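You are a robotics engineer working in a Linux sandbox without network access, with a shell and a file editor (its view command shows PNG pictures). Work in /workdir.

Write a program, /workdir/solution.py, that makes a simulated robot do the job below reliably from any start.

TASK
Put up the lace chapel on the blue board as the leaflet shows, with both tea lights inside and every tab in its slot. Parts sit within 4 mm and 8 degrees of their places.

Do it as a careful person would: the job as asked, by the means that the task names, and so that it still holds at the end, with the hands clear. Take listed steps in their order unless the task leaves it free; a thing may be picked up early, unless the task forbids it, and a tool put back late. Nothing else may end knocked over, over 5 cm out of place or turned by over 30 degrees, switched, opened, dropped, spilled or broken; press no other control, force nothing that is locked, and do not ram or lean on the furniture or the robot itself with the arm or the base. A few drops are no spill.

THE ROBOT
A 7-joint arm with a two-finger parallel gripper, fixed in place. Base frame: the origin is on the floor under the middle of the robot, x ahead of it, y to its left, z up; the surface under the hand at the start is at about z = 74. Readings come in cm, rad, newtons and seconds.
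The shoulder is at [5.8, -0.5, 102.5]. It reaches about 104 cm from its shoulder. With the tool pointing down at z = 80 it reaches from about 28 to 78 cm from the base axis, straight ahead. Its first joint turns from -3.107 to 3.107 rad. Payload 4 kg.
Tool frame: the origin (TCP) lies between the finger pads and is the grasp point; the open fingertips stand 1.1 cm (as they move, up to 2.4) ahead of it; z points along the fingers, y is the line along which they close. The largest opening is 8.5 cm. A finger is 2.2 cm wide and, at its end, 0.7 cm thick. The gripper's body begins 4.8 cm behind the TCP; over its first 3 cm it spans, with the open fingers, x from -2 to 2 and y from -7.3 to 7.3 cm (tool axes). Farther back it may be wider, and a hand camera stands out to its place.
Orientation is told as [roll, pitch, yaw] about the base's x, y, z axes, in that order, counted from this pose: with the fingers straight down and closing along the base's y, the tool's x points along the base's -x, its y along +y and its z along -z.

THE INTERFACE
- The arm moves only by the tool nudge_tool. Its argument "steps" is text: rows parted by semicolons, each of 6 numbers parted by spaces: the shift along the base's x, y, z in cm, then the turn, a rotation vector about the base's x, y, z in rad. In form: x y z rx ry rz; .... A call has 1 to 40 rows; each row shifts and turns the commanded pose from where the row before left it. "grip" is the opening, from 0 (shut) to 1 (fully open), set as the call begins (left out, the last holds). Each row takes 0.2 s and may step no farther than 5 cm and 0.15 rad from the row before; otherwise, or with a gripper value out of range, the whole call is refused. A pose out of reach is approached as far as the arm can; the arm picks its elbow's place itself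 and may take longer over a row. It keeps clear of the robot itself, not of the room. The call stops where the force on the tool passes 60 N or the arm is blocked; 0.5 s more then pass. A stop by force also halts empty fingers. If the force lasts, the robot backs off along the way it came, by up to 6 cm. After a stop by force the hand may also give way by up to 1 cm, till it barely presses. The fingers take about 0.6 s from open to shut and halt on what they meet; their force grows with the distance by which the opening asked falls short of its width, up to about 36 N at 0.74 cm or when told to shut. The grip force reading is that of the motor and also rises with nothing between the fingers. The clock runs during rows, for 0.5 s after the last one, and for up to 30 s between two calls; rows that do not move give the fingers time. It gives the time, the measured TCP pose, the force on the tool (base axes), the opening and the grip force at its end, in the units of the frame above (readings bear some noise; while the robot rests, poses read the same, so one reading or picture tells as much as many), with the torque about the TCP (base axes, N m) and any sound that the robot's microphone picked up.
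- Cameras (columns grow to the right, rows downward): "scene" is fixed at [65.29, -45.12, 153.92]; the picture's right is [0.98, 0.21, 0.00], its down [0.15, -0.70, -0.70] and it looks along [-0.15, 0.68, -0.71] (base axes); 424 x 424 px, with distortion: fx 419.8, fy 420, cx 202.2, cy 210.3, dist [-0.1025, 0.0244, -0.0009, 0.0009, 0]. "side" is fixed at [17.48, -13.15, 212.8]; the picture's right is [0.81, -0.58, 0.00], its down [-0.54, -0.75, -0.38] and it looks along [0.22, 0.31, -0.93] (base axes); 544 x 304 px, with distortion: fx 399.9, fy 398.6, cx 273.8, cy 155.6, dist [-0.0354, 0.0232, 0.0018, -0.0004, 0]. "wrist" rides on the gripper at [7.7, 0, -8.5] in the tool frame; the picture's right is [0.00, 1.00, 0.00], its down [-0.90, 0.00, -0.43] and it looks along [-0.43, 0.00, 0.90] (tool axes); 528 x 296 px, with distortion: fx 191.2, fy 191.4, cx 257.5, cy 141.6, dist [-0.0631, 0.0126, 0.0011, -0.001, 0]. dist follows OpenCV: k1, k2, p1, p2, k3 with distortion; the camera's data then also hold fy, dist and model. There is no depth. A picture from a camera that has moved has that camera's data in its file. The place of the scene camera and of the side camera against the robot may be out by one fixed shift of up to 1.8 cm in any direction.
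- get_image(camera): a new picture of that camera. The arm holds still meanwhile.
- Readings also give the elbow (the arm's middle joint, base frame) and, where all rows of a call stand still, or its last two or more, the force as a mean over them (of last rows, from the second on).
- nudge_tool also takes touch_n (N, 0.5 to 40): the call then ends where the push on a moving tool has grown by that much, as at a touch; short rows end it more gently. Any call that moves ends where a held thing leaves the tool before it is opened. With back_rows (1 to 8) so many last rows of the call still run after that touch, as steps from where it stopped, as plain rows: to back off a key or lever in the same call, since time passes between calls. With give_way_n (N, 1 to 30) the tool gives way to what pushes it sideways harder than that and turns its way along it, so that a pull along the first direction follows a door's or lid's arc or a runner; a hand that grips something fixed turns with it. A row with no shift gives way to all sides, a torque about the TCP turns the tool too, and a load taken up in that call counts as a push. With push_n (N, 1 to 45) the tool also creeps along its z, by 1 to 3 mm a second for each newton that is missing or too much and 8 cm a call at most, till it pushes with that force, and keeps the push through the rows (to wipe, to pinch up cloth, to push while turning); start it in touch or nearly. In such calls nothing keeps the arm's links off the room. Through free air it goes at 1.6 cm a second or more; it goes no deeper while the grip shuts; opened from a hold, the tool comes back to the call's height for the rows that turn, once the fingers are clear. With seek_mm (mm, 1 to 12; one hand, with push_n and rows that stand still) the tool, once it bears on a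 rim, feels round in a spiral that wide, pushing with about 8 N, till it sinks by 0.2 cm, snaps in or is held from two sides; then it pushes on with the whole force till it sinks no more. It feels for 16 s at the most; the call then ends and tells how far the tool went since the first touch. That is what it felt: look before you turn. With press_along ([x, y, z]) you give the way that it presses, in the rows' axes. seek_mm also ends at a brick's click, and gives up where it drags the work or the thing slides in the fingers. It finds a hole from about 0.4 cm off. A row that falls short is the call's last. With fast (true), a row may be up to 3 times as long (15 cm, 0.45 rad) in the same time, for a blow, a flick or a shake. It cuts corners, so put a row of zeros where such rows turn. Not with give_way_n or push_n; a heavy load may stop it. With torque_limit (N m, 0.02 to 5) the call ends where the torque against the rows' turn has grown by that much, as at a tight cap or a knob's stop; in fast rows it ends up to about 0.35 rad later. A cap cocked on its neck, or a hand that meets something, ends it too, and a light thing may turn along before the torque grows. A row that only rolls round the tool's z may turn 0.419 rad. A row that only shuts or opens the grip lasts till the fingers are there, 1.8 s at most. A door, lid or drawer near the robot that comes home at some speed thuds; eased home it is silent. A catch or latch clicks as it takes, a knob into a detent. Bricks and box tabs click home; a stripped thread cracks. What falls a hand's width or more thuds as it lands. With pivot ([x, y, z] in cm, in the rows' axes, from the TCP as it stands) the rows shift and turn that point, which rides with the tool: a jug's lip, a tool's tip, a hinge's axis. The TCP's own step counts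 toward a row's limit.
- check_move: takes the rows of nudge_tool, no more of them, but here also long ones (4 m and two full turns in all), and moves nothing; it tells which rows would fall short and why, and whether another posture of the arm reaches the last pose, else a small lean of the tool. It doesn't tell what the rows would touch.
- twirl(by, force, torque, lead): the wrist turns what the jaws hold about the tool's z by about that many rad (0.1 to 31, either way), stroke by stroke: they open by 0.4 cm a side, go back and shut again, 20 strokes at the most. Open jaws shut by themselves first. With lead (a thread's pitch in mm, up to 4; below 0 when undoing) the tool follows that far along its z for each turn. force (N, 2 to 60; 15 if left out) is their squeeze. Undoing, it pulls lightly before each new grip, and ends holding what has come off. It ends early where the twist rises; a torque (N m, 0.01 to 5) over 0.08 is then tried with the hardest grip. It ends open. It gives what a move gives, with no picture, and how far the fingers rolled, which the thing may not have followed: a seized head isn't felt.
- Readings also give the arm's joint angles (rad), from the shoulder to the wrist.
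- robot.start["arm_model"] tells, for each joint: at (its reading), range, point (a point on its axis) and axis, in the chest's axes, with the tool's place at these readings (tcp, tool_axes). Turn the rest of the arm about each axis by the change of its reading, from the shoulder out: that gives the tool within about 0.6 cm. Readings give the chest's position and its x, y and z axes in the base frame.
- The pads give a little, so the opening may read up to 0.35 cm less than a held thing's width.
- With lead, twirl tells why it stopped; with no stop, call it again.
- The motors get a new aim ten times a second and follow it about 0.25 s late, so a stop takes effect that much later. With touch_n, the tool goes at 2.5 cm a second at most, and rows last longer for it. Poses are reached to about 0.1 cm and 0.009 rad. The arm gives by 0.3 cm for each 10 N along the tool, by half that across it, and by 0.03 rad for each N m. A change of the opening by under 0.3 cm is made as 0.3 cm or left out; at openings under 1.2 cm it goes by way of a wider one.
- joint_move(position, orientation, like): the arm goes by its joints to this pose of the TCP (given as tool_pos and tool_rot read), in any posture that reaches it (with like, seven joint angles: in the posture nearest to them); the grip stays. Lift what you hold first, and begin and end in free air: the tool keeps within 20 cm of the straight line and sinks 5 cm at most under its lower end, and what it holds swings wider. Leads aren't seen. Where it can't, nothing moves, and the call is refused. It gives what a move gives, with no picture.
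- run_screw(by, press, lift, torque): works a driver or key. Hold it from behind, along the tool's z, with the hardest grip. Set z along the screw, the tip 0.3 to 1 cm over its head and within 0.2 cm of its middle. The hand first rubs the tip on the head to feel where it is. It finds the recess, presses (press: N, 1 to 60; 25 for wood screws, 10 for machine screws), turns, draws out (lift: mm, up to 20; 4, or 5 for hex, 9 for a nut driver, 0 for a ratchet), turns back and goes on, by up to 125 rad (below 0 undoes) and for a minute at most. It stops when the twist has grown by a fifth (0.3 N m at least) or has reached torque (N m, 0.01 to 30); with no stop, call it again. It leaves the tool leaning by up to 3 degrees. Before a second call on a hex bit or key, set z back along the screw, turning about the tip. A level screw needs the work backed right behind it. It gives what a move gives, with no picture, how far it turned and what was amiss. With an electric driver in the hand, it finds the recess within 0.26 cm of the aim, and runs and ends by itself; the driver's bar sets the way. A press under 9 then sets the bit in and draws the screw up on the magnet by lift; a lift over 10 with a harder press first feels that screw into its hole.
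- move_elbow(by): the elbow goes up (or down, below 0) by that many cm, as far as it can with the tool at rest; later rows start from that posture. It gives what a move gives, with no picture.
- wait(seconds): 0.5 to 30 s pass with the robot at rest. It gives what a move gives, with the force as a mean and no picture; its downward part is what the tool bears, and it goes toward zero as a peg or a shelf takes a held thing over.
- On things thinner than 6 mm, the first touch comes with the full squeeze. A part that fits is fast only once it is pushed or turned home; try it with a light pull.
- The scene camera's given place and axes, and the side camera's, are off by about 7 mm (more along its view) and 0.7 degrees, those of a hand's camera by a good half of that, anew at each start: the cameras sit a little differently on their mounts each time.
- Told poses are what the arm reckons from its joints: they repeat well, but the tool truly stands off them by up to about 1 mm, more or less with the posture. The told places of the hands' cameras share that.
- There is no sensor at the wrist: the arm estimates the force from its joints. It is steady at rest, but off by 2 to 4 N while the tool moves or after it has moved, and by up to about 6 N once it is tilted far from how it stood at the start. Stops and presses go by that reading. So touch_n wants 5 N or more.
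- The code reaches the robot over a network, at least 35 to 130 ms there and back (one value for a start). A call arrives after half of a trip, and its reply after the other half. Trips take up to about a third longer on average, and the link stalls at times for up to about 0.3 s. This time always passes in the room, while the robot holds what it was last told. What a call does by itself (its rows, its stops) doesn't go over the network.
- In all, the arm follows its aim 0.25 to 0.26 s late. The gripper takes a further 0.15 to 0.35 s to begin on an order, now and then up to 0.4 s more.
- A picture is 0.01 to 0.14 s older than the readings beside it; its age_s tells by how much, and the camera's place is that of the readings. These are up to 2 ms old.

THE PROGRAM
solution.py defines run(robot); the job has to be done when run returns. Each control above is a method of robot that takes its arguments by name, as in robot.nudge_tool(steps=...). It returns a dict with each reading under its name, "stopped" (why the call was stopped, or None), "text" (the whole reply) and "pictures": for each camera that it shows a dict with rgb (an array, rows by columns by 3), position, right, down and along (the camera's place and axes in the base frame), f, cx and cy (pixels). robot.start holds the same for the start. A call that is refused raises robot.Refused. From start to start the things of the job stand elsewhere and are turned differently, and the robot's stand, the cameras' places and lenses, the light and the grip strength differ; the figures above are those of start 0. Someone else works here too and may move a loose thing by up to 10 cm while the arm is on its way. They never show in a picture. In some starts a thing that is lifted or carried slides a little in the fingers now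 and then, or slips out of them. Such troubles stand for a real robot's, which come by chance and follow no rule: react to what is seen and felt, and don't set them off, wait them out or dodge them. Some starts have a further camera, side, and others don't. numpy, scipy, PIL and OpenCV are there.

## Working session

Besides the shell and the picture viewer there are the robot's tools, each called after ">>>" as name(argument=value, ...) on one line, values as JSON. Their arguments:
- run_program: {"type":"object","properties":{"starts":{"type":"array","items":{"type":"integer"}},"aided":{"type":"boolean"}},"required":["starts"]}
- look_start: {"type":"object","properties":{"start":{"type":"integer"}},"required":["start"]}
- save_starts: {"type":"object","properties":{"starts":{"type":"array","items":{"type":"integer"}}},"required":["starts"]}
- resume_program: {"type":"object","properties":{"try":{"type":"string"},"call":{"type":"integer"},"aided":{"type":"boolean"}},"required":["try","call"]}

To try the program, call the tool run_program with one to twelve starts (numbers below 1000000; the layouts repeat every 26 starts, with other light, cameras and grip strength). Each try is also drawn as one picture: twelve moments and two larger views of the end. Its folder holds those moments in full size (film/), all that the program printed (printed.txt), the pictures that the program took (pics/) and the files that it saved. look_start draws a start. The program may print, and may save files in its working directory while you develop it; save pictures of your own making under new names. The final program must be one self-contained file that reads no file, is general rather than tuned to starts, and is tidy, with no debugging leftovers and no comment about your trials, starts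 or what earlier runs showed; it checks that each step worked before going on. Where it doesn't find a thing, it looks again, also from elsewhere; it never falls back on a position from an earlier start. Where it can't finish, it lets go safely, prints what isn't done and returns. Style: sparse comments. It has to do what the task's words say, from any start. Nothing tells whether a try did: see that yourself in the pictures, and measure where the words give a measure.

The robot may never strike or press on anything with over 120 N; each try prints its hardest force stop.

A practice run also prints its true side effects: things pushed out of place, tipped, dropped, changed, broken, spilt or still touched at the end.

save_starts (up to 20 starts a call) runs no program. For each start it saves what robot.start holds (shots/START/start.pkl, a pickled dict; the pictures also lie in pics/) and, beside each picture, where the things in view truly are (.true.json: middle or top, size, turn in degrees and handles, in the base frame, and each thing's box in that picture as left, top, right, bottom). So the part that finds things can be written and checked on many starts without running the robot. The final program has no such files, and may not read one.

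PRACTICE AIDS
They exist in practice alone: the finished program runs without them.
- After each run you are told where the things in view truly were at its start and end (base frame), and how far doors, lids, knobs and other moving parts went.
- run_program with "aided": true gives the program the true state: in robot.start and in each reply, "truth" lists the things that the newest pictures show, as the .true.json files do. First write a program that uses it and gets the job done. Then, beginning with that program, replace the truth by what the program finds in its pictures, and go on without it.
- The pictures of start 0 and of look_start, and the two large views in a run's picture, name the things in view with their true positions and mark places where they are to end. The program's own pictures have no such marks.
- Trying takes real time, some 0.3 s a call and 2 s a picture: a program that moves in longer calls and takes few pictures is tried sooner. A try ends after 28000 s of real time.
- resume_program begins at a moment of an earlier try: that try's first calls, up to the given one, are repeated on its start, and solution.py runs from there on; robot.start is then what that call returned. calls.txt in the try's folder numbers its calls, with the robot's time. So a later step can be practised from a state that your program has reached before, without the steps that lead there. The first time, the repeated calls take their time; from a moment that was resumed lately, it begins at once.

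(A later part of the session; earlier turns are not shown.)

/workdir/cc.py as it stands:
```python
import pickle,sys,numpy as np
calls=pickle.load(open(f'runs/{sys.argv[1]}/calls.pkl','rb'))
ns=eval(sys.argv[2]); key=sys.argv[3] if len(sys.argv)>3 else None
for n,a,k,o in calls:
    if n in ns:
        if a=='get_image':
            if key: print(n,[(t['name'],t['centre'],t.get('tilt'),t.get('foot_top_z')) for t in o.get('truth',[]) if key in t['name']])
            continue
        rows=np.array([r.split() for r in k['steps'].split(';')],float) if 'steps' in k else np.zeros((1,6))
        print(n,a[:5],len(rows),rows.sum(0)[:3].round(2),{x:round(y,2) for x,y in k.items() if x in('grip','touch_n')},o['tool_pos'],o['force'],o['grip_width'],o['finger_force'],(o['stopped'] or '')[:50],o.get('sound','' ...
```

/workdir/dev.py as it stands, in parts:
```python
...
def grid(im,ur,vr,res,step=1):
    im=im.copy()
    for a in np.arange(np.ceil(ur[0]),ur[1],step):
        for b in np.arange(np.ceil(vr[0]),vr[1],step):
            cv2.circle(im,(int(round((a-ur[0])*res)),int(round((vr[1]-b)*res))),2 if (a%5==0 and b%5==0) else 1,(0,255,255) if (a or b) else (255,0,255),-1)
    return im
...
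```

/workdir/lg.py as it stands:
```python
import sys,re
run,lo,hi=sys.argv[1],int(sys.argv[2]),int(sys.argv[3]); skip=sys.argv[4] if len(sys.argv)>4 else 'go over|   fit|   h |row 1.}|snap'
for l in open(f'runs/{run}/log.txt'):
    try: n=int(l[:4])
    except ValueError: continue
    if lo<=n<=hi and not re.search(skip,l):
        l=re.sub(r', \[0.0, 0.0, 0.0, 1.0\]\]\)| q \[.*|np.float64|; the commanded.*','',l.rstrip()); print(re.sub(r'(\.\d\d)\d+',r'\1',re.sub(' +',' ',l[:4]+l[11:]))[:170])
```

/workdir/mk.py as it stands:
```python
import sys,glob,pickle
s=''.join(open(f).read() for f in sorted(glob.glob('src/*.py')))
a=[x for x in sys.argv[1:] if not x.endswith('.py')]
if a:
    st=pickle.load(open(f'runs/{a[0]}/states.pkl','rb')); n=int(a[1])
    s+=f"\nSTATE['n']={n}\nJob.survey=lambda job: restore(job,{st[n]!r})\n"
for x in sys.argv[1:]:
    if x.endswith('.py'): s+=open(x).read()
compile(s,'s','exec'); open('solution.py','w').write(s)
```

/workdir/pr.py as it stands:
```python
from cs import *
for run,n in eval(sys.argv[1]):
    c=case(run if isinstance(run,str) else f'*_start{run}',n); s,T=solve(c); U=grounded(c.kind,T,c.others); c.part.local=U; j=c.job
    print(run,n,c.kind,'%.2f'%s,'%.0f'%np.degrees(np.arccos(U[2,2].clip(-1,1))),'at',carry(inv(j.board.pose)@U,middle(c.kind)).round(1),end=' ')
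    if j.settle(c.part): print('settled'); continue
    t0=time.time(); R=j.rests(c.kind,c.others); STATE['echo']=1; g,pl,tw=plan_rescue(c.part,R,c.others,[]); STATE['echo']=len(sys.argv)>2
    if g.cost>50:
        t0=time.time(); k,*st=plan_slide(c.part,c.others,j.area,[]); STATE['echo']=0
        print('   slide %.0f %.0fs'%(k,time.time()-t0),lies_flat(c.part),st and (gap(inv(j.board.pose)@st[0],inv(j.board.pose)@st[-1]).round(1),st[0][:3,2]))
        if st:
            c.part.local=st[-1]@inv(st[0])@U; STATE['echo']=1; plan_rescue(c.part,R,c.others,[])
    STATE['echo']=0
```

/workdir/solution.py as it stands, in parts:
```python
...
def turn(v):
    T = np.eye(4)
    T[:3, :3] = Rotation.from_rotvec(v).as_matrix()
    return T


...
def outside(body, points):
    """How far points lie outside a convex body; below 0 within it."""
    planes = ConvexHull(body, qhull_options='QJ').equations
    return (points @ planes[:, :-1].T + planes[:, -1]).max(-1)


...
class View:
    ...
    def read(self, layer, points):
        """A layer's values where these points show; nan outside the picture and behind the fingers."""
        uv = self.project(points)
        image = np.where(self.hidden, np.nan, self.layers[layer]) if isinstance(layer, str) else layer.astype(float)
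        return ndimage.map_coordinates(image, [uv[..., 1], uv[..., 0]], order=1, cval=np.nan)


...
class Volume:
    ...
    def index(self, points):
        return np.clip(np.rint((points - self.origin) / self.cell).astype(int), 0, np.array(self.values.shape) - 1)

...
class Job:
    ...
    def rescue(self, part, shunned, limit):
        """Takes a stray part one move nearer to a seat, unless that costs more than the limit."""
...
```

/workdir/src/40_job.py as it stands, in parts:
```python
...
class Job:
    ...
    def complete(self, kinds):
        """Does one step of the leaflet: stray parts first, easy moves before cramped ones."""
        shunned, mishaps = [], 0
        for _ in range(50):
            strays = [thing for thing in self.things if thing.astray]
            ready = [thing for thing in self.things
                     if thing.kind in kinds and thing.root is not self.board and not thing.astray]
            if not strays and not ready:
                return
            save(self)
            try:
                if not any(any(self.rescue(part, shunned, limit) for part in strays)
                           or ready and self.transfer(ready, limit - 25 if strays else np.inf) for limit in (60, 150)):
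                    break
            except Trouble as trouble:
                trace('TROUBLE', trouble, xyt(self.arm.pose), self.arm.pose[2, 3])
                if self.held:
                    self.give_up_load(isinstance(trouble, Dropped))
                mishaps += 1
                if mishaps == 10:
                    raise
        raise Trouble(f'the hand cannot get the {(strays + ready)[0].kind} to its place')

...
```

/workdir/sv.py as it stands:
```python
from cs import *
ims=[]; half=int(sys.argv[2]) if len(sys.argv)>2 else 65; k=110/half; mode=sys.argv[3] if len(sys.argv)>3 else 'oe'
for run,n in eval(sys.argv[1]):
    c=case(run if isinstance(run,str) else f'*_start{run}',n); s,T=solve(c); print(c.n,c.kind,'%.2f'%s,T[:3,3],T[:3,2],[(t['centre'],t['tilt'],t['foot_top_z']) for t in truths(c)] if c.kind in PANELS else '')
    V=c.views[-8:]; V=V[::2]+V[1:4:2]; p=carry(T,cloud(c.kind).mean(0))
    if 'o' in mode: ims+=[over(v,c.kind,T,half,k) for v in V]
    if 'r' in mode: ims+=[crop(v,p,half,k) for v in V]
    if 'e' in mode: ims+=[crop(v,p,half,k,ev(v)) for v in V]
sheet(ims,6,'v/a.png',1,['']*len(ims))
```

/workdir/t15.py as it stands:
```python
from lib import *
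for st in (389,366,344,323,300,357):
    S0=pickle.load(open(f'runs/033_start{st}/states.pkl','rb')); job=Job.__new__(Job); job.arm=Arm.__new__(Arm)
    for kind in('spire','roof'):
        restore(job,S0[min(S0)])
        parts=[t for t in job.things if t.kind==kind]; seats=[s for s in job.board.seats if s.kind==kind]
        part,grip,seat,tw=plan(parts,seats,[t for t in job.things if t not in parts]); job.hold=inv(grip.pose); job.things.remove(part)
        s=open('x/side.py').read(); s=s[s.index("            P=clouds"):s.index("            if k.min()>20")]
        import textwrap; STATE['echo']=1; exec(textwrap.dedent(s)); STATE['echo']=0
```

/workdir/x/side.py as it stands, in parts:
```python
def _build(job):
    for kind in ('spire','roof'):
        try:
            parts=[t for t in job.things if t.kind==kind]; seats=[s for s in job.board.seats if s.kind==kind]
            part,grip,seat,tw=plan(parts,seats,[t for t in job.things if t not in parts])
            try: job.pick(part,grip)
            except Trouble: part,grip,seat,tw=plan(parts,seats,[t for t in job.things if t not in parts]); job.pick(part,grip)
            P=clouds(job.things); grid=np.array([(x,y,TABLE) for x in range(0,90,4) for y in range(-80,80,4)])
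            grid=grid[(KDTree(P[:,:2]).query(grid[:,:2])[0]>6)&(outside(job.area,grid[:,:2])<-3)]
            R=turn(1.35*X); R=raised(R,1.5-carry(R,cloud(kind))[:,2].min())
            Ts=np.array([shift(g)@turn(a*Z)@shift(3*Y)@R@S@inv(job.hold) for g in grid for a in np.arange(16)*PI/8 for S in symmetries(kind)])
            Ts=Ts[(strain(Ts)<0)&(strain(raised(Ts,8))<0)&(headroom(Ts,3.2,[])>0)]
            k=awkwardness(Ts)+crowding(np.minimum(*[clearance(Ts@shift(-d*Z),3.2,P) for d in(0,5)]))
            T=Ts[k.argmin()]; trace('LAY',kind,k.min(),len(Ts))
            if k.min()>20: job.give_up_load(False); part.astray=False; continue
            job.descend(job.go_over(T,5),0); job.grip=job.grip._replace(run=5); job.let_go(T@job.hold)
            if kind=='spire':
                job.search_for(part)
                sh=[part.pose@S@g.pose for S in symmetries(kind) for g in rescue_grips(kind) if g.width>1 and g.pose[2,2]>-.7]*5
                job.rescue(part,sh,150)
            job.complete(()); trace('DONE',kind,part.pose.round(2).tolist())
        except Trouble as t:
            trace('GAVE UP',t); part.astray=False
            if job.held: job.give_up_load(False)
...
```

>>> run_program(starts=[389,366,344,300], aided=true)

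```text
start 389: the program ran to its end; ended at 1028 s after 524 calls; force stops 0; side effects: none; picture: runs/035_start389/film.png
truly, at the start (base frame, cm): blue slotted board middle [60.0, 23.2, 75.1], turned -125.0 degrees; lace fence middle [35.1, 29.7, 76.8], turned -45.0 degrees; lace fence middle [37.8, 32.4, 76.8], turned -45.0 degrees; lace fence middle [40.5, 35.0, 76.8], turned -45.0 degrees; lace fence middle [43.2, 37.7, 76.8], turned -45.0 degrees; tall lace wall middle [46.0, 40.5, 81.1], turned -45.0 degrees; tall lace wall middle [48.7, 43.2, 81.1], turned -45.0 degrees; tall lace wall middle [51.4, 45.8, 81.1], turned -45.0 degrees; tall lace wall middle [54.1, 48.5, 81.1], turned -45.0 degrees; lace fir middle [67.2, -6.2, 79.2], turned -44.0 degrees; lace fir middle [69.8, -3.4, 79.2], turned -44.0 degrees; lace fir middle [72.5, -0.7, 79.2], turned -44.0 degrees; long lace wall middle [75.1, 2.0, 77.9], turned -44.0 degrees; long lace wall middle [77.7, 4.8, 77.9], turned -44.0 degrees; lace gable middle [80.4, 7.5, 79.9], turned -44.0 degrees; lace gable middle [83.0, 10.3, 79.9], turned -44.0 degrees
truly, at the end (base frame, cm): blue slotted board middle [60.0, 23.2, 75.1], turned -125.0 degrees; lace fence middle [35.1, 29.7, 76.8], turned -45.0 degrees; lace fence middle [37.8, 32.4, 76.8], turned -45.0 degrees; lace fence middle [40.5, 35.0, 76.8], turned -45.0 degrees; lace fence middle [43.2, 37.7, 76.8], turned -45.0 degrees; tall lace wall middle [46.0, 40.5, 81.1], turned -45.0 degrees; tall lace wall middle [48.7, 43.2, 81.1], turned -45.0 degrees; tall lace wall middle [51.4, 45.8, 81.1], turned -45.0 degrees; tall lace wall middle [54.1, 48.5, 81.1], turned -45.0 degrees; lace fir middle [67.2, -6.2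, 79.2], turned -44.0 degrees; lace fir middle [69.8, -3.4, 79.2], turned -44.0 degrees; lace fir middle [72.5, -0.7, 79.2], turned -44.0 degrees; long lace wall middle [75.1, 2.0, 77.9], turned -44.0 degrees; long lace wall middle [77.7, 4.8, 77.9], turned -44.0 degrees; lace gable middle [80.4, 7.5, 79.9], turned -44.0 degrees; lace gable middle [83.0, 10.3, 79.9], turned -44.0 degrees
Not in place: 2 x tea light, 2 x long wall, 2 x gable, 4 x tall wall, 1 x spire, 1 x roof, 4 x fence, 3 x fir

start 366: the program ran to its end; ended at 389 s after 202 calls; force stops 0; side effects: none; picture: runs/035_start366/film.png
truly, at the start (base frame, cm): blue slotted board middle [61.3, 10.5, 75.1], turned -123.0 degrees; lace fence middle [30.3, 21.8, 76.8], turned -45.0 degrees; lace fence middle [33.0, 24.5, 76.8], turned -45.0 degrees; lace fence middle [35.7, 27.2, 76.8], turned -45.0 degrees; lace fence middle [38.4, 29.9, 76.8], turned -45.0 degrees; tall lace wall middle [41.2, 32.7, 81.1], turned -45.0 degrees; tall lace wall middle [43.9, 35.4, 81.1], turned -45.0 degrees; tall lace wall middle [46.5, 38.1, 81.1], turned -45.0 degrees; tall lace wall middle [49.2, 40.7, 81.1], turned -45.0 degrees; lace fir middle [65.6, -16.3, 79.2], turned -50.0 degrees; lace fir middle [68.5, -13.8, 79.2], turned -50.0 degrees; lace fir middle [71.4, -11.4, 79.2], turned -50.0 degrees; long lace wall middle [74.3, -8.9, 77.9], turned -50.0 degrees; long lace wall middle [77.2, -6.5, 77.9], turned -50.0 degrees; lace gable middle [80.1, -4.0, 79.9], turned -50.0 degrees; lace gable middle [83.0, -1.6, 79.9], turned -50.0 degrees
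truly, at the end (base frame, cm): blue slotted board middle [61.3, 10.5, 75.1], turned -123.0 degrees; lace fence middle [30.3, 21.8, 76.8], turned -45.0 degrees; lace fence middle [33.0, 24.5, 76.8], turned -45.0 degrees; lace fence middle [35.7, 27.2, 76.8], turned -45.0 degrees; lace fence middle [38.4, 29.9, 76.8], turned -45.0 degrees; tall lace wall middle [41.2, 32.7, 81.1], turned -45.0 degrees; tall lace wall middle [43.9, 35.4, 81.1], turned -45.0 degrees; tall lace wall middle [46.5, 38.1, 81.1], turned -45.0 degrees; tall lace wall middle [49.2, 40.7, 81.1], turned -45.0 degrees; lace fir middle [65.6, -16.3, 79.2], turned -50.0 degrees; lace fir middle [68.5, -13.8, 79.2], turned -50.0 degrees; lace fir middle [71.4, -11.4, 79.2], turned -50.0 degrees; long lace wall middle [74.3, -8.9, 77.9], turned -50.0 degrees; long lace wall middle [77.2, -6.5, 77.9], turned -50.0 degrees; lace gable middle [80.1, -4.0, 79.9], turned -50.0 degrees; lace gable middle [83.0, -1.6, 79.9], turned -50.0 degrees
Not in place: 2 x tea light, 2 x long wall, 2 x gable, 4 x tall wall, 1 x spire, 1 x roof, 4 x fence, 3 x fir

start 344: the program ran to its end; ended at 778 s after 440 calls; force stops 0; side effects: none; picture: runs/035_start344/film.png
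truly, at the start (base frame, cm): blue slotted board middle [45.5, 25.8, 75.1], turned 134.0 degrees; lace fence middle [22.3, 36.8, 76.8], turned -45.0 degrees; lace fence middle [25.0, 39.5, 76.8], turned -45.0 degrees; lace fence middle [27.7, 42.2, 76.8], turned -45.0 degrees; lace fence middle [30.4, 44.9, 76.8], turned -45.0 degrees; tall lace wall middle [33.1, 47.7, 81.1], turned -45.0 degrees; tall lace wall middle [35.8, 50.3, 81.1], turned -45.0 degrees; tall lace wall middle [38.5, 53.0, 81.1], turned -45.0 degrees; tall lace wall middle [41.2, 55.7, 81.1], turned -45.0 degrees; lace fir middle [61.7, 4.4, 79.2], turned -38.0 degrees; lace fir middle [64.0, 7.4, 79.2], turned -38.0 degrees; lace fir middle [66.4, 10.4, 79.2], turned -38.0 degrees; long lace wall middle [68.7, 13.4, 77.9], turned -38.0 degrees; long lace wall middle [71.0, 16.4, 77.9], turned -38.0 degrees; lace gable middle [73.4, 19.4, 79.9], turned -38.0 degrees; lace gable middle [75.7, 22.4, 79.9], turned -38.0 degrees
truly, at the end (base frame, cm): blue slotted board middle [45.5, 25.8, 75.1], turned 134.0 degrees; lace fence middle [22.3, 36.8, 76.8], turned -45.0 degrees; lace fence middle [25.0, 39.5, 76.8], turned -45.0 degrees; lace fence middle [27.7, 42.2, 76.8], turned -45.0 degrees; lace fence middle [30.4, 44.9, 76.8], turned -45.0 degrees; tall lace wall middle [33.1, 47.7, 81.1], turned -45.0 degrees; tall lace wall middle [35.8, 50.3, 81.1], turned -45.0 degrees; tall lace wall middle [38.5, 53.0, 81.1], turned -45.0 degrees; tall lace wall middle [41.2, 55.7, 81.1], turned -45.0 degrees; lace fir middle [61.7, 4.4, 79.2], turned -38.0 degrees; lace fir middle [64.0, 7.4, 79.2], turned -38.0 degrees; lace fir middle [66.4, 10.4, 79.2], turned -38.0 degrees; long lace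 wall middle [68.7, 13.4, 77.9], turned -38.0 degrees; long lace wall middle [71.0, 16.4, 77.9], turned -38.0 degrees; lace gable middle [73.4, 19.4, 79.9], turned -38.0 degrees; lace gable middle [75.7, 22.4, 79.9], turned -38.0 degrees
Not in place: 2 x tea light, 2 x long wall, 2 x gable, 4 x tall wall, 1 x spire, 1 x roof, 4 x fence, 3 x fir

start 300: the program ran to its end; ended at 687 s after 400 calls; force stops 0; side effects: none; picture: runs/035_start300/film.png
truly, at the start (base frame, cm): blue slotted board middle [47.7, -35.3, 75.1], turned 5.0 degrees; lace fence middle [32.9, -6.8, 76.8], turned -116.0 degrees; lace fence middle [36.3, -8.5, 76.8], turned -116.0 degrees; lace fence middle [39.7, -10.1, 76.8], turned -116.0 degrees; lace fence middle [43.2, -11.7, 76.8], turned -116.0 degrees; tall lace wall middle [46.7, -13.4, 81.1], turned -116.0 degrees; tall lace wall middle [50.1, -15.1, 81.1], turned -116.0 degrees; tall lace wall middle [53.6, -16.7, 81.1], turned -116.0 degrees; tall lace wall middle [57.0, -18.4, 81.1], turned -116.0 degrees; lace fir middle [37.5, -53.8, 79.2], turned -96.0 degrees; lace fir middle [41.3, -54.2, 79.2], turned -96.0 degrees; lace fir middle [45.0, -54.6, 79.2], turned -96.0 degrees; long lace wall middle [48.8, -55.0, 77.9], turned -96.0 degrees; long lace wall middle [52.6, -55.4, 77.9], turned -96.0 degrees; lace gable middle [56.4, -55.8, 79.9], turned -96.0 degrees; lace gable middle [60.2, -56.2, 79.9], turned -96.0 degrees
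truly, at the end (base frame, cm): blue slotted board middle [47.7, -35.3, 75.1], turned 5.0 degrees; lace fence middle [32.9, -6.8, 76.8], turned -116.0 degrees; lace fence middle [36.3, -8.5, 76.8], turned -116.0 degrees; lace fence middle [39.7, -10.1, 76.8], turned -116.0 degrees; lace fence middle [43.2, -11.8, 76.8], turned -116.0 degrees; tall lace wall middle [46.7, -13.5, 81.1], turned -116.0 degrees; tall lace wall middle [50.1, -15.1, 81.1], turned -116.0 degrees; tall lace wall middle [53.6, -16.7, 81.1], turned -116.0 degrees; tall lace wall middle [57.0, -18.4, 81.1], turned -116.0 degrees; lace fir middle [37.5, -53.8, 79.2], turned -96.0 degrees; lace fir middle [41.3, -54.2, 79.2], turned -96.0 degrees; lace fir middle [45.0, -54.6, 79.2], turned -96.0 degrees; long lace wall middle [48.8, -55.0, 77.9], turned -96.0 degrees; long lace wall middle [52.6, -55.4, 77.9], turned -96.0 degrees; lace gable middle [56.4, -55.8, 79.9], turned -96.0 degrees; lace gable middle [60.2, -56.2, 79.9], turned -96.0 degrees
Not in place: 2 x tea light, 2 x long wall, 2 x gable, 4 x tall wall, 1 x spire, 1 x roof, 4 x fence, 3 x fir
```

```bash
cd /workdir && python3 rs.py '035_*'; grep -h -E "LAY|DONE|GAVE" runs/035_*/log.txt | cut -c1-120
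```

```text
# 035_start300
[81 sp 1.72 109° z3.6] [100 sp 1.62 110° z3.7] R33:face>table g0.24 GAVE g0.24 [144 ro 1.77 8° z1.0] R0:face>board g0.24 [187 ro 1.66 0° z1.7] R0:face>board g0.24 [232 ro 1.66 0° z1.8] R1:face>board g0.24 [277 ro 1.69 0° z1.7] R5:face>board g0.24 [322 ro 1.68 0° z1.7] R4:face>board g0.24 ELSEWHERE [370 ro 1.62 0° z1.7] R6:face>board g0.24 GAVE
# 035_start344
[80 sp 1.58 110° z3.8] [97 sp 1.46 108° z3.6] R251:pinch1.45>board PUSH [120 sp 1.54 108° z3.7] R10:pinch1.45>board g1.48 [165 sp 1.05 4° z1.7] [181 sp 1.37 3° z1.9] R0:pinch1.45>board g1.48 [224 sp 1.28 3° z1.9] R0:pinch1.45>board g1.48 [271 sp 1.25 3° z1.9] R0:pinch1.45>board g1.48 [316 sp 1.30 0° z1.9] R0:pinch1.45>board g1.48 [360 sp 1.25 0° z1.9] R1:pinch1.45>board g1.48 GAVE g0.23 [420 ro 1.56 125° z4.3] R1000:face>board [437 ro 1.59 126° z4.2] R1000:face>board GAVE
# 035_start366
[81 sp 1.69 110° z3.6] [101 sp 1.67 110° z3.6] R83:face>table PUSH [126 sp 1.45 109° z3.7] R15:pinch1.45>table g1.48 [165 sp 1.79 0° z-0.0] g0.24 [199 ro 1.87 0° z-0.0]
# 035_start389
[81 sp 1.60 110° z3.6] [98 sp 1.56 110° z3.6] R100:face>table PUSH [120 sp 1.62 108° z3.5] R10:pinch1.45>board g1.47 ELSEWHERE ELSEWHERE ELSEWHERE [173 sp 0.57 112° z5.2] [200 sp 1.26 3° z1.9] R0:pinch1.45>board g1.47 [245 sp 0.99 0° z1.7] [262 sp 1.20 0° z1.7] R0:pinch1.45>board g1.47 [305 sp 0.77 113° z5.4] [322 sp 0.23 116° z5.2] [351 sp 0.93 0° z1.5] [367 sp 1.19 0° z1.6] R0:pinch1.45>board g1.47 [412 sp 0.75 110° z5.3] [429 sp 0.75 110° z5.4] R26:face>table g0.0 !438 fingers did not get spire! [455 sp 1.22 0° z1.7] R0:pinch1.45>board g1.47 GAVE g0.26 [518 ro 1.74 0° z-0.2]
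  59  113.9 LAY spire 0.15010495514745917 279
 109  215.3 GAVE UP the part left the tool
 122  230.8 LAY roof 0.13553661467413494 344
 397  685.1 GAVE UP the hand cannot get the roof to its place
  58  120.8 LAY spire 0.09087062133540803 353
 387  668.9 GAVE UP the hand cannot get the spire to its place
 397  684.7 LAY roof 0.056672333132056336 353
 437  768.0 GAVE UP the hand cannot get the roof to its place
  58  106.9 LAY spire 0.10688924359369922 310
 165  314.2 DONE spire [[-0.7, 0.71, 0.0, 50.32], [-0.71, -0.7, 0.0, 23.65], [0.0, 0.0, 1.0, 74.0], [0.0, 0.0, 0.0, 1.0]
 175  334.7 LAY roof 0.07633772417932769 258
 199  379.5 DONE roof [[-0.61, 0.79, 0.0, 61.88], [-0.79, -0.61, 0.0, 46.81], [0.0, 0.0, 1.0, 74.0], [0.0, 0.0, 0.0, 1.0
  58  102.8 LAY spire 9.881529278453417e-06 149
 483  956.0 GAVE UP the hand cannot get the spire to its place
 493  971.1 LAY roof 0.05236912355319249 177
 518 1019.1 DONE roof [[-0.57, 0.82, 0.0, 65.37], [-0.82, -0.57, 0.0, 61.96], [0.0, 0.0, 1.0, 74.0], [0.0, 0.0, 0.0, 1.0
```

```bash
cd /workdir && python3 lg.py 035_start300 100 110 xx | cut -c1-150; python3 cc.py 035_start300 '[105,106,107,108,109]' | cut -c1-300; rm -f v/a.png; python3 sv.py "[('035_start344',437)]" 110 o; python3 pr.py "[('035_start344',437),('035_start344',97),('035_start366',101)]" 1
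```

```text
 100 sight narrow rack n 258 support 50.0 share 1.00 [ 44.89 -12.6 -25.67] moved [-0. -0.01 0.05]
 100 sight roof n 139 support 30.8 share 0.84 [ 52.68 9.12 148.62] moved [ 0.04 0.02 -0.08]
 100 fit 1.59 336 0.62 [35.9 10.2 77.6] [-0.35 -0.87 -0.34] old 0.00
 100 fit 1.59 337 0.62 [35.9 10.2 77.7] [-0.35 -0.87 -0.34] old 0.00
 100 fit 1.59 336 0.62 [35.9 10.2 77.7] [-0.35 -0.87 -0.34] old 0.00
 100 fit 1.60 334 0.63 [35.9 10.2 77.7] [-0.35 -0.87 -0.34] old 0.00
 100 fit 1.62 338 0.65 [35.9 10.2 77.7] [-0.35 -0.87 -0.34] old 0.00
 100 fit -0.50 0 0.08 [ 40.6 -33.1 86.7] [0. 0. 1.] old 0.00
 100 fit 1.58 335 0.61 [35.9 10.2 77.7] [-0.35 -0.87 -0.34] old 0.00
 100 fit 0.53 54 0.08 [34.3 6.2 79.5] [ 0.05 0.17 -0.98] old 0.00
 100 fit 0.40 10 0.02 [33.9 4.6 75.6] [0.44 0.82 0.36] old 0.00
 100 fit 0.67 98 0.05 [34.9 8.1 73.1] [-0.08 -0.21 0.98] old 0.00
 100 FOUND 1.62 ('spire', [[0.12, 0.92, -0.35, 35.88], [0.31, -0.37, -0.87, 10.22], [-0.94, -0.00, -0.33, 77.67]
 100 RESCUE cost 32.9 = pick 7.7 (own 6.0) put 5.0 then 20.1 w (0.25, 1.3) at [ 1.2 3.8 -0.3] dir [-0.48 -0.39 0.79] to table table
 100 go over z 92.0 room 4.0 strain -1.5
 106 gripped 0.24 [-0.05 -0.06 0.08 -0.00 0.00 0.00] [ 0.5 -2.7 5.4]
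 108 snap lifted
 108 go over z 104.0 room 4.0 strain -0.1
 109 !! {'stopped': 'stopped in row 13: the held thing left the tool
 109 GAVE UP the part left the tool
 109 go over z 92.0 room 4.0 strain -1.5
105 nudge 2 [-3.36 -1.91 -3.17] {'touch_n': 8} [36.6, 8.91, 81.43] [0.5, -1.1, 3.7] 1.33 0.1  
106 nudge 3 [0. 0. 0.] {'grip': 0.0} [36.55, 8.83, 81.46] [0.5, -2.7, 5.4] 0.24 38.4  
107 nudge 5 [0.  0.  2.5] {} [36.61, 8.86, 83.92] [0.2, -3.3, 2.1] 0.24 37.3  
109 nudge 24 [ 4.02 12.64 15.4 ] {} [36.26, 10.2, 102.54] [-1.2, -1.4, 2.0] 0.0 31.9 stopped in row 13: the held thing left the tool; t 
437 roof 1.59 [52.738 67.536 78.22 ] [-0.698  0.413 -0.585] 
035_start344 437 roof 1.59 126 at [ 26.8 -33.7   2.5] RESCUE cost 1000.4 = pick 1000.0 (own 0.0) put 0.4 then 0.0 w (0.25, 1.3) at [-0.   0.   7.5] dir [ 0.  0. -1.] to roof board
   slide [0.51 0.86 0.  ] 2 0 False cost 1000.0 then 39.5
   slide [0.51 0.86 0.  ] 3.6 0 False cost 1000.0 then 71.3
   slide [-0.86  0.51  0.  ] 2 0 False cost 1000.0 then 78.5
   slide [-0.51 -0.86  0.  ] 2 0 False cost 1000.0 then 143.4
   slide [-0.51 -0.86  0.  ] 3.6 0 False cost 1000.0 then 186.8
   slide [ 0.86 -0.51  0.  ] 2 0 False cost 1000.0 then 70.5
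   slide 1042 1s False (array([ 0.8, -2.9,  0. ,  0. ,  0. ,  0. ]), array([ 0.,  0., -1.]))
RESCUE cost 1000.4 = pick 1000.0 (own 0.0) put 0.4 then 0.0 w (0.25, 1.3) at [-0.   0.   7.5] dir [ 0.  0. -1.] to roof board
035_start344 97 spire 1.46 108 at [ 10.1 -15.4   2.5] RESCUE cost 10.9 = pick 8.9 (own 5.8) put 2.0 then 0.0 w (1.45, 3.2) at [-0.4 -1.9  8.9] dir [ 0.16  0.82 -0.55] to spire board
035_start366 101 spire 1.67 110 at [ 11.  -13.    2.6] RESCUE cost 82.7 = pick 7.2 (own 6.0) put 1.3 then 74.2 w (0.25, 1.3) at [-1.2  3.8 -0.3] dir [ 0.48 -0.39  0.79] to table table
   slide [-0.22  0.98  0.  ] 2 0 False cost 0.0 then 5.8
   slide [-0.22  0.98  0.  ] 3.6 0 False cost 0.0 then 5.9
   slide [-0.98 -0.22  0.  ] 2 0 False cost 0.0 then 5.8
   slide 8 0s False (array([ 2.1, -2.1,  0. ,  0. ,  0. ,  0. ]), array([-0., -0., -1.]))
RESCUE cost 11.4 = pick 7.5 (own 6.5) put 3.8 then 0.0 w (1.45, 3.2) at [1.8 0.  8.5] dir [-0.93  0.   -0.36] to spire board
```

View /workdir/v/a.png

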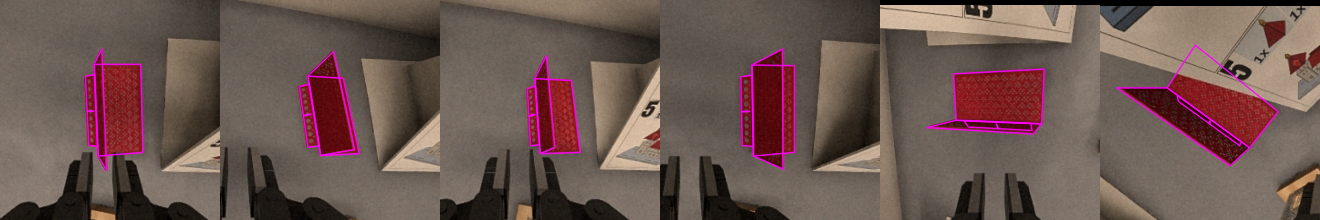

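```bash
cd /workdir && python3 - <<'E'
s=open('x/side.py').read()
s=s.replace("(outside(job.area,grid[:,:2])<-3)]","(outside(job.area,grid[:,:2])<-3)&(norm(grid[:,:2],axis=1)<72)]")
s=s.replace("R=turn(1.35*X)","R=turn(1.55*X)")
s=s.replace("            if kind=='spire':\n","            job.board.seats[job.board.seats.index(seat)].kind='none'\n            if kind=='spire':\n")
s=s.replace("job.rescue(part,sh,150)","globals()['_ps']=plan_slide; globals()['plan_slide']=lambda *a:[np.inf]; job.rescue(part,sh,150); globals()['plan_slide']=_ps")
open('x/side.py','w').write(s)
E
python3 t15.py; python3 mk.py x/side.py; sed -i 's/for _ in range(50):/for _ in range(4):/' solution.py
```

```text
Traceback (most recent call last):
  File "/workdir/t15.py", line 9, in <module>
    import textwrap; STATE['echo']=1; exec(textwrap.dedent(s)); STATE['echo']=0
                                      ~~~~^^^^^^^^^^^^^^^^^^^^
  File "<string>", line 7, in <module>
ValueError: attempt to get argmin of an empty sequence
```

```bash
cd /workdir && sed -i 's/R=turn(1.55\*X); R=raised(R,1.5-/R=turn(1.5*X); R=raised(R,2.2-/; s/axis=1)<72/axis=1)<76/; s/\[0\]>6)/[0]>5)/' x/side.py; sed -i 's/exec(textwrap.dedent(s));/print(st,end=" "); exec("try:\\n"+s+"except Exception: print()");/' t15.py; python3 t15.py
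```

```text
389 LAY spire 0.2614110666017421 49
389 LAY roof 0.07743208565260937 53
366 
366 LAY roof 0.13005342014192556 192
344 
344 LAY roof 0.0692738521153205 313
323 
323 LAY roof 0.0778912497661718 334
300 
300 LAY roof 0.16994899083805234 384
357 LAY spire 0.3441041388459062 122
357 LAY roof 0.06665211782902251 302
```

```bash
cd /workdir && sed -i "s/R=turn(1.5\*X)/R=turn((1.5 if kind=='roof' else 1.35)*X)/" x/side.py; python3 t15.py | grep -c LAY;  python3 mk.py x/side.py; sed -i 's/for _ in range(50):/for _ in range(4):/' solution.py
```

```text
12
```

>>> run_program(starts=[389,366,344,323], aided=true)

```text
start 389: the program ran to its end; ended at 450 s after 229 calls; force stops 0; side effects: none; picture: runs/036_start389/film.png
truly, at the start (base frame, cm): blue slotted board middle [60.0, 23.2, 75.1], turned -125.0 degrees; lace fence middle [35.1, 29.7, 76.8], turned -45.0 degrees; lace fence middle [37.8, 32.4, 76.8], turned -45.0 degrees; lace fence middle [40.5, 35.0, 76.8], turned -45.0 degrees; lace fence middle [43.2, 37.7, 76.8], turned -45.0 degrees; tall lace wall middle [46.0, 40.5, 81.1], turned -45.0 degrees; tall lace wall middle [48.7, 43.2, 81.1], turned -45.0 degrees; tall lace wall middle [51.4, 45.8, 81.1], turned -45.0 degrees; tall lace wall middle [54.1, 48.5, 81.1], turned -45.0 degrees; lace fir middle [67.2, -6.2, 79.2], turned -44.0 degrees; lace fir middle [69.8, -3.4, 79.2], turned -44.0 degrees; lace fir middle [72.5, -0.7, 79.2], turned -44.0 degrees; long lace wall middle [75.1, 2.0, 77.9], turned -44.0 degrees; long lace wall middle [77.7, 4.8, 77.9], turned -44.0 degrees; lace gable middle [80.4, 7.5, 79.9], turned -44.0 degrees; lace gable middle [83.0, 10.3, 79.9], turned -44.0 degrees
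truly, at the end (base frame, cm): blue slotted board middle [60.0, 23.2, 75.1], turned -125.0 degrees; lace fence middle [35.1, 29.7, 76.8], turned -45.0 degrees; lace fence middle [37.8, 32.4, 76.8], turned -45.0 degrees; lace fence middle [40.5, 35.0, 76.8], turned -45.0 degrees; lace fence middle [43.2, 37.7, 76.8], turned -45.0 degrees; tall lace wall middle [46.0, 40.5, 81.1], turned -45.0 degrees; tall lace wall middle [48.7, 43.2, 81.1], turned -45.0 degrees; tall lace wall middle [51.4, 45.8, 81.1], turned -45.0 degrees; tall lace wall middle [54.1, 48.5, 81.1], turned -45.0 degrees; lace fir middle [67.2, -6.2, 79.2], turned -44.0 degrees; lace fir middle [69.8, -3.4, 79.2], turned -44.0 degrees; lace fir middle [72.5, -0.7, 79.2], turned -44.0 degrees; long lace wall middle [75.1, 2.0, 77.9], turned -44.0 degrees; long lace wall middle [77.7, 4.8, 77.9], turned -44.0 degrees; lace gable middle [80.4, 7.5, 79.9], turned -44.0 degrees; lace gable middle [83.0, 10.3, 79.9], turned -44.0 degrees
Not in place: 2 x tea light, 2 x long wall, 2 x gable, 4 x tall wall, 1 x spire, 1 x roof, 4 x fence, 3 x fir

start 366: the program ran to its end; ended at 542 s after 274 calls; force stops 0; side effects: none; picture: runs/036_start366/film.png
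truly, at the start (base frame, cm): blue slotted board middle [61.3, 10.5, 75.1], turned -123.0 degrees; lace fence middle [30.3, 21.8, 76.8], turned -45.0 degrees; lace fence middle [33.0, 24.5, 76.8], turned -45.0 degrees; lace fence middle [35.7, 27.2, 76.8], turned -45.0 degrees; lace fence middle [38.4, 29.9, 76.8], turned -45.0 degrees; tall lace wall middle [41.2, 32.7, 81.1], turned -45.0 degrees; tall lace wall middle [43.9, 35.4, 81.1], turned -45.0 degrees; tall lace wall middle [46.5, 38.1, 81.1], turned -45.0 degrees; tall lace wall middle [49.2, 40.7, 81.1], turned -45.0 degrees; lace fir middle [65.6, -16.3, 79.2], turned -50.0 degrees; lace fir middle [68.5, -13.8, 79.2], turned -50.0 degrees; lace fir middle [71.4, -11.4, 79.2], turned -50.0 degrees; long lace wall middle [74.3, -8.9, 77.9], turned -50.0 degrees; long lace wall middle [77.2, -6.5, 77.9], turned -50.0 degrees; lace gable middle [80.1, -4.0, 79.9], turned -50.0 degrees; lace gable middle [83.0, -1.6, 79.9], turned -50.0 degrees
truly, at the end (base frame, cm): blue slotted board middle [61.3, 10.5, 75.1], turned -123.0 degrees; lace fence middle [30.3, 21.8, 76.8], turned -45.0 degrees; lace fence middle [33.0, 24.5, 76.8], turned -45.0 degrees; lace fence middle [35.7, 27.2, 76.8], turned -45.0 degrees; lace fence middle [38.4, 29.9, 76.8], turned -45.0 degrees; tall lace wall middle [41.2, 32.7, 81.1], turned -45.0 degrees; tall lace wall middle [43.9, 35.4, 81.1], turned -45.0 degrees; tall lace wall middle [46.5, 38.1, 81.1], turned -45.0 degrees; tall lace wall middle [49.2, 40.8, 81.1], turned -45.0 degrees; lace fir middle [65.6, -16.3, 79.2], turned -50.0 degrees; lace fir middle [68.5, -13.8, 79.2], turned -50.0 degrees; lace fir middle [71.4, -11.4, 79.2], turned -50.0 degrees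; long lace wall middle [74.3, -8.9, 77.9], turned -50.0 degrees; long lace wall middle [77.2, -6.5, 77.9], turned -50.0 degrees; lace gable middle [80.1, -4.0, 79.9], turned -50.0 degrees; lace gable middle [83.0, -1.6, 79.9], turned -50.0 degrees
Not in place: 2 x tea light, 2 x long wall, 2 x gable, 4 x tall wall, 1 x spire, 1 x roof, 4 x fence, 3 x fir

start 344: the program ran to its end; ended at 381 s after 185 calls; force stops 0; side effects: none; picture: runs/036_start344/film.png
truly, at the start (base frame, cm): blue slotted board middle [45.5, 25.8, 75.1], turned 134.0 degrees; lace fence middle [22.3, 36.8, 76.8], turned -45.0 degrees; lace fence middle [25.0, 39.5, 76.8], turned -45.0 degrees; lace fence middle [27.7, 42.2, 76.8], turned -45.0 degrees; lace fence middle [30.4, 44.9, 76.8], turned -45.0 degrees; tall lace wall middle [33.1, 47.7, 81.1], turned -45.0 degrees; tall lace wall middle [35.8, 50.3, 81.1], turned -45.0 degrees; tall lace wall middle [38.5, 53.0, 81.1], turned -45.0 degrees; tall lace wall middle [41.2, 55.7, 81.1], turned -45.0 degrees; lace fir middle [61.7, 4.4, 79.2], turned -38.0 degrees; lace fir middle [64.0, 7.4, 79.2], turned -38.0 degrees; lace fir middle [66.4, 10.4, 79.2], turned -38.0 degrees; long lace wall middle [68.7, 13.4, 77.9], turned -38.0 degrees; long lace wall middle [71.0, 16.4, 77.9], turned -38.0 degrees; lace gable middle [73.4, 19.4, 79.9], turned -38.0 degrees; lace gable middle [75.7, 22.4, 79.9], turned -38.0 degrees
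truly, at the end (base frame, cm): blue slotted board middle [45.5, 25.8, 75.1], turned 134.0 degrees; lace fence middle [22.3, 36.8, 76.8], turned -45.0 degrees; lace fence middle [25.0, 39.5, 76.8], turned -45.0 degrees; lace fence middle [27.7, 42.2, 76.8], turned -45.0 degrees; lace fence middle [30.4, 44.9, 76.8], turned -45.0 degrees; tall lace wall middle [33.1, 47.7, 81.1], turned -45.0 degrees; tall lace wall middle [35.8, 50.3, 81.1], turned -45.0 degrees; tall lace wall middle [38.5, 53.0, 81.1], turned -45.0 degrees; tall lace wall middle [41.2, 55.7, 81.1], turned -45.0 degrees; lace fir middle [61.7, 4.4, 79.2], turned -38.0 degrees; lace fir middle [64.0, 7.4, 79.2], turned -38.0 degrees; lace fir middle [66.4, 10.4, 79.2], turned -38.0 degrees; long lace wall middle [68.7, 13.4, 77.9], turned -38.0 degrees; long lace wall middle [71.0, 16.4, 77.9], turned -38.0 degrees; lace gable middle [73.4, 19.4, 79.9], turned -38.0 degrees; lace gable middle [75.7, 22.4, 79.9], turned -38.0 degrees
Not in place: 2 x tea light, 2 x long wall, 2 x gable, 4 x tall wall, 1 x spire, 1 x roof, 4 x fence, 3 x fir

start 323: the program ran to its end; ended at 489 s after 256 calls; force stops 0; side effects: none; picture: runs/036_start323/film.png
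truly, at the start (base frame, cm): blue slotted board middle [63.2, 21.0, 75.1], turned 52.0 degrees; lace fence middle [37.4, 27.6, 76.8], turned -53.0 degrees; lace fence middle [40.4, 29.9, 76.8], turned -53.0 degrees; lace fence middle [43.5, 32.1, 76.8], turned -53.0 degrees; lace fence middle [46.5, 34.4, 76.8], turned -53.0 degrees; tall lace wall middle [49.7, 36.8, 81.1], turned -53.0 degrees; tall lace wall middle [52.7, 39.0, 81.1], turned -53.0 degrees; tall lace wall middle [55.8, 41.3, 81.1], turned -53.0 degrees; tall lace wall middle [58.8, 43.6, 81.1], turned -53.0 degrees; lace fir middle [66.1, -3.1, 79.2], turned -47.0 degrees; lace fir middle [68.9, -0.5, 79.2], turned -47.0 degrees; lace fir middle [71.7, 2.1, 79.2], turned -47.0 degrees; long lace wall middle [74.5, 4.7, 77.9], turned -47.0 degrees; long lace wall middle [77.3, 7.3, 77.9], turned -47.0 degrees; lace gable middle [80.1, 9.8, 79.9], turned -47.0 degrees; lace gable middle [82.8, 12.4, 79.9], turned -47.0 degrees
truly, at the end (base frame, cm): blue slotted board middle [63.2, 21.0, 75.1], turned 52.0 degrees; lace fence middle [37.3, 27.7, 76.8], turned -54.0 degrees; lace fence middle [40.4, 29.9, 76.8], turned -54.0 degrees; lace fence middle [43.5, 32.2, 76.8], turned -54.0 degrees; lace fence middle [46.5, 34.4, 76.8], turned -54.0 degrees; tall lace wall middle [49.7, 36.8, 81.1], turned -54.0 degrees; tall lace wall middle [52.7, 39.0, 81.1], turned -54.0 degrees; tall lace wall middle [55.8, 41.3, 81.1], turned -54.0 degrees; tall lace wall middle [58.7, 43.5, 81.1], turned -54.0 degrees; lace fir middle [66.1, -3.1, 79.2], turned -47.0 degrees; lace fir middle [68.9, -0.5, 79.2], turned -47.0 degrees; lace fir middle [71.7, 2.1, 79.2], turned -47.0 degrees; long lace wall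 middle [74.5, 4.7, 77.9], turned -47.0 degrees; long lace wall middle [77.3, 7.3, 77.9], turned -47.0 degrees; lace gable middle [80.1, 9.8, 79.9], turned -47.0 degrees; lace gable middle [82.8, 12.4, 79.9], turned -47.0 degrees
Not in place: 2 x tea light, 2 x long wall, 2 x gable, 4 x tall wall, 1 x spire, 1 x roof, 4 x fence, 3 x fir
```

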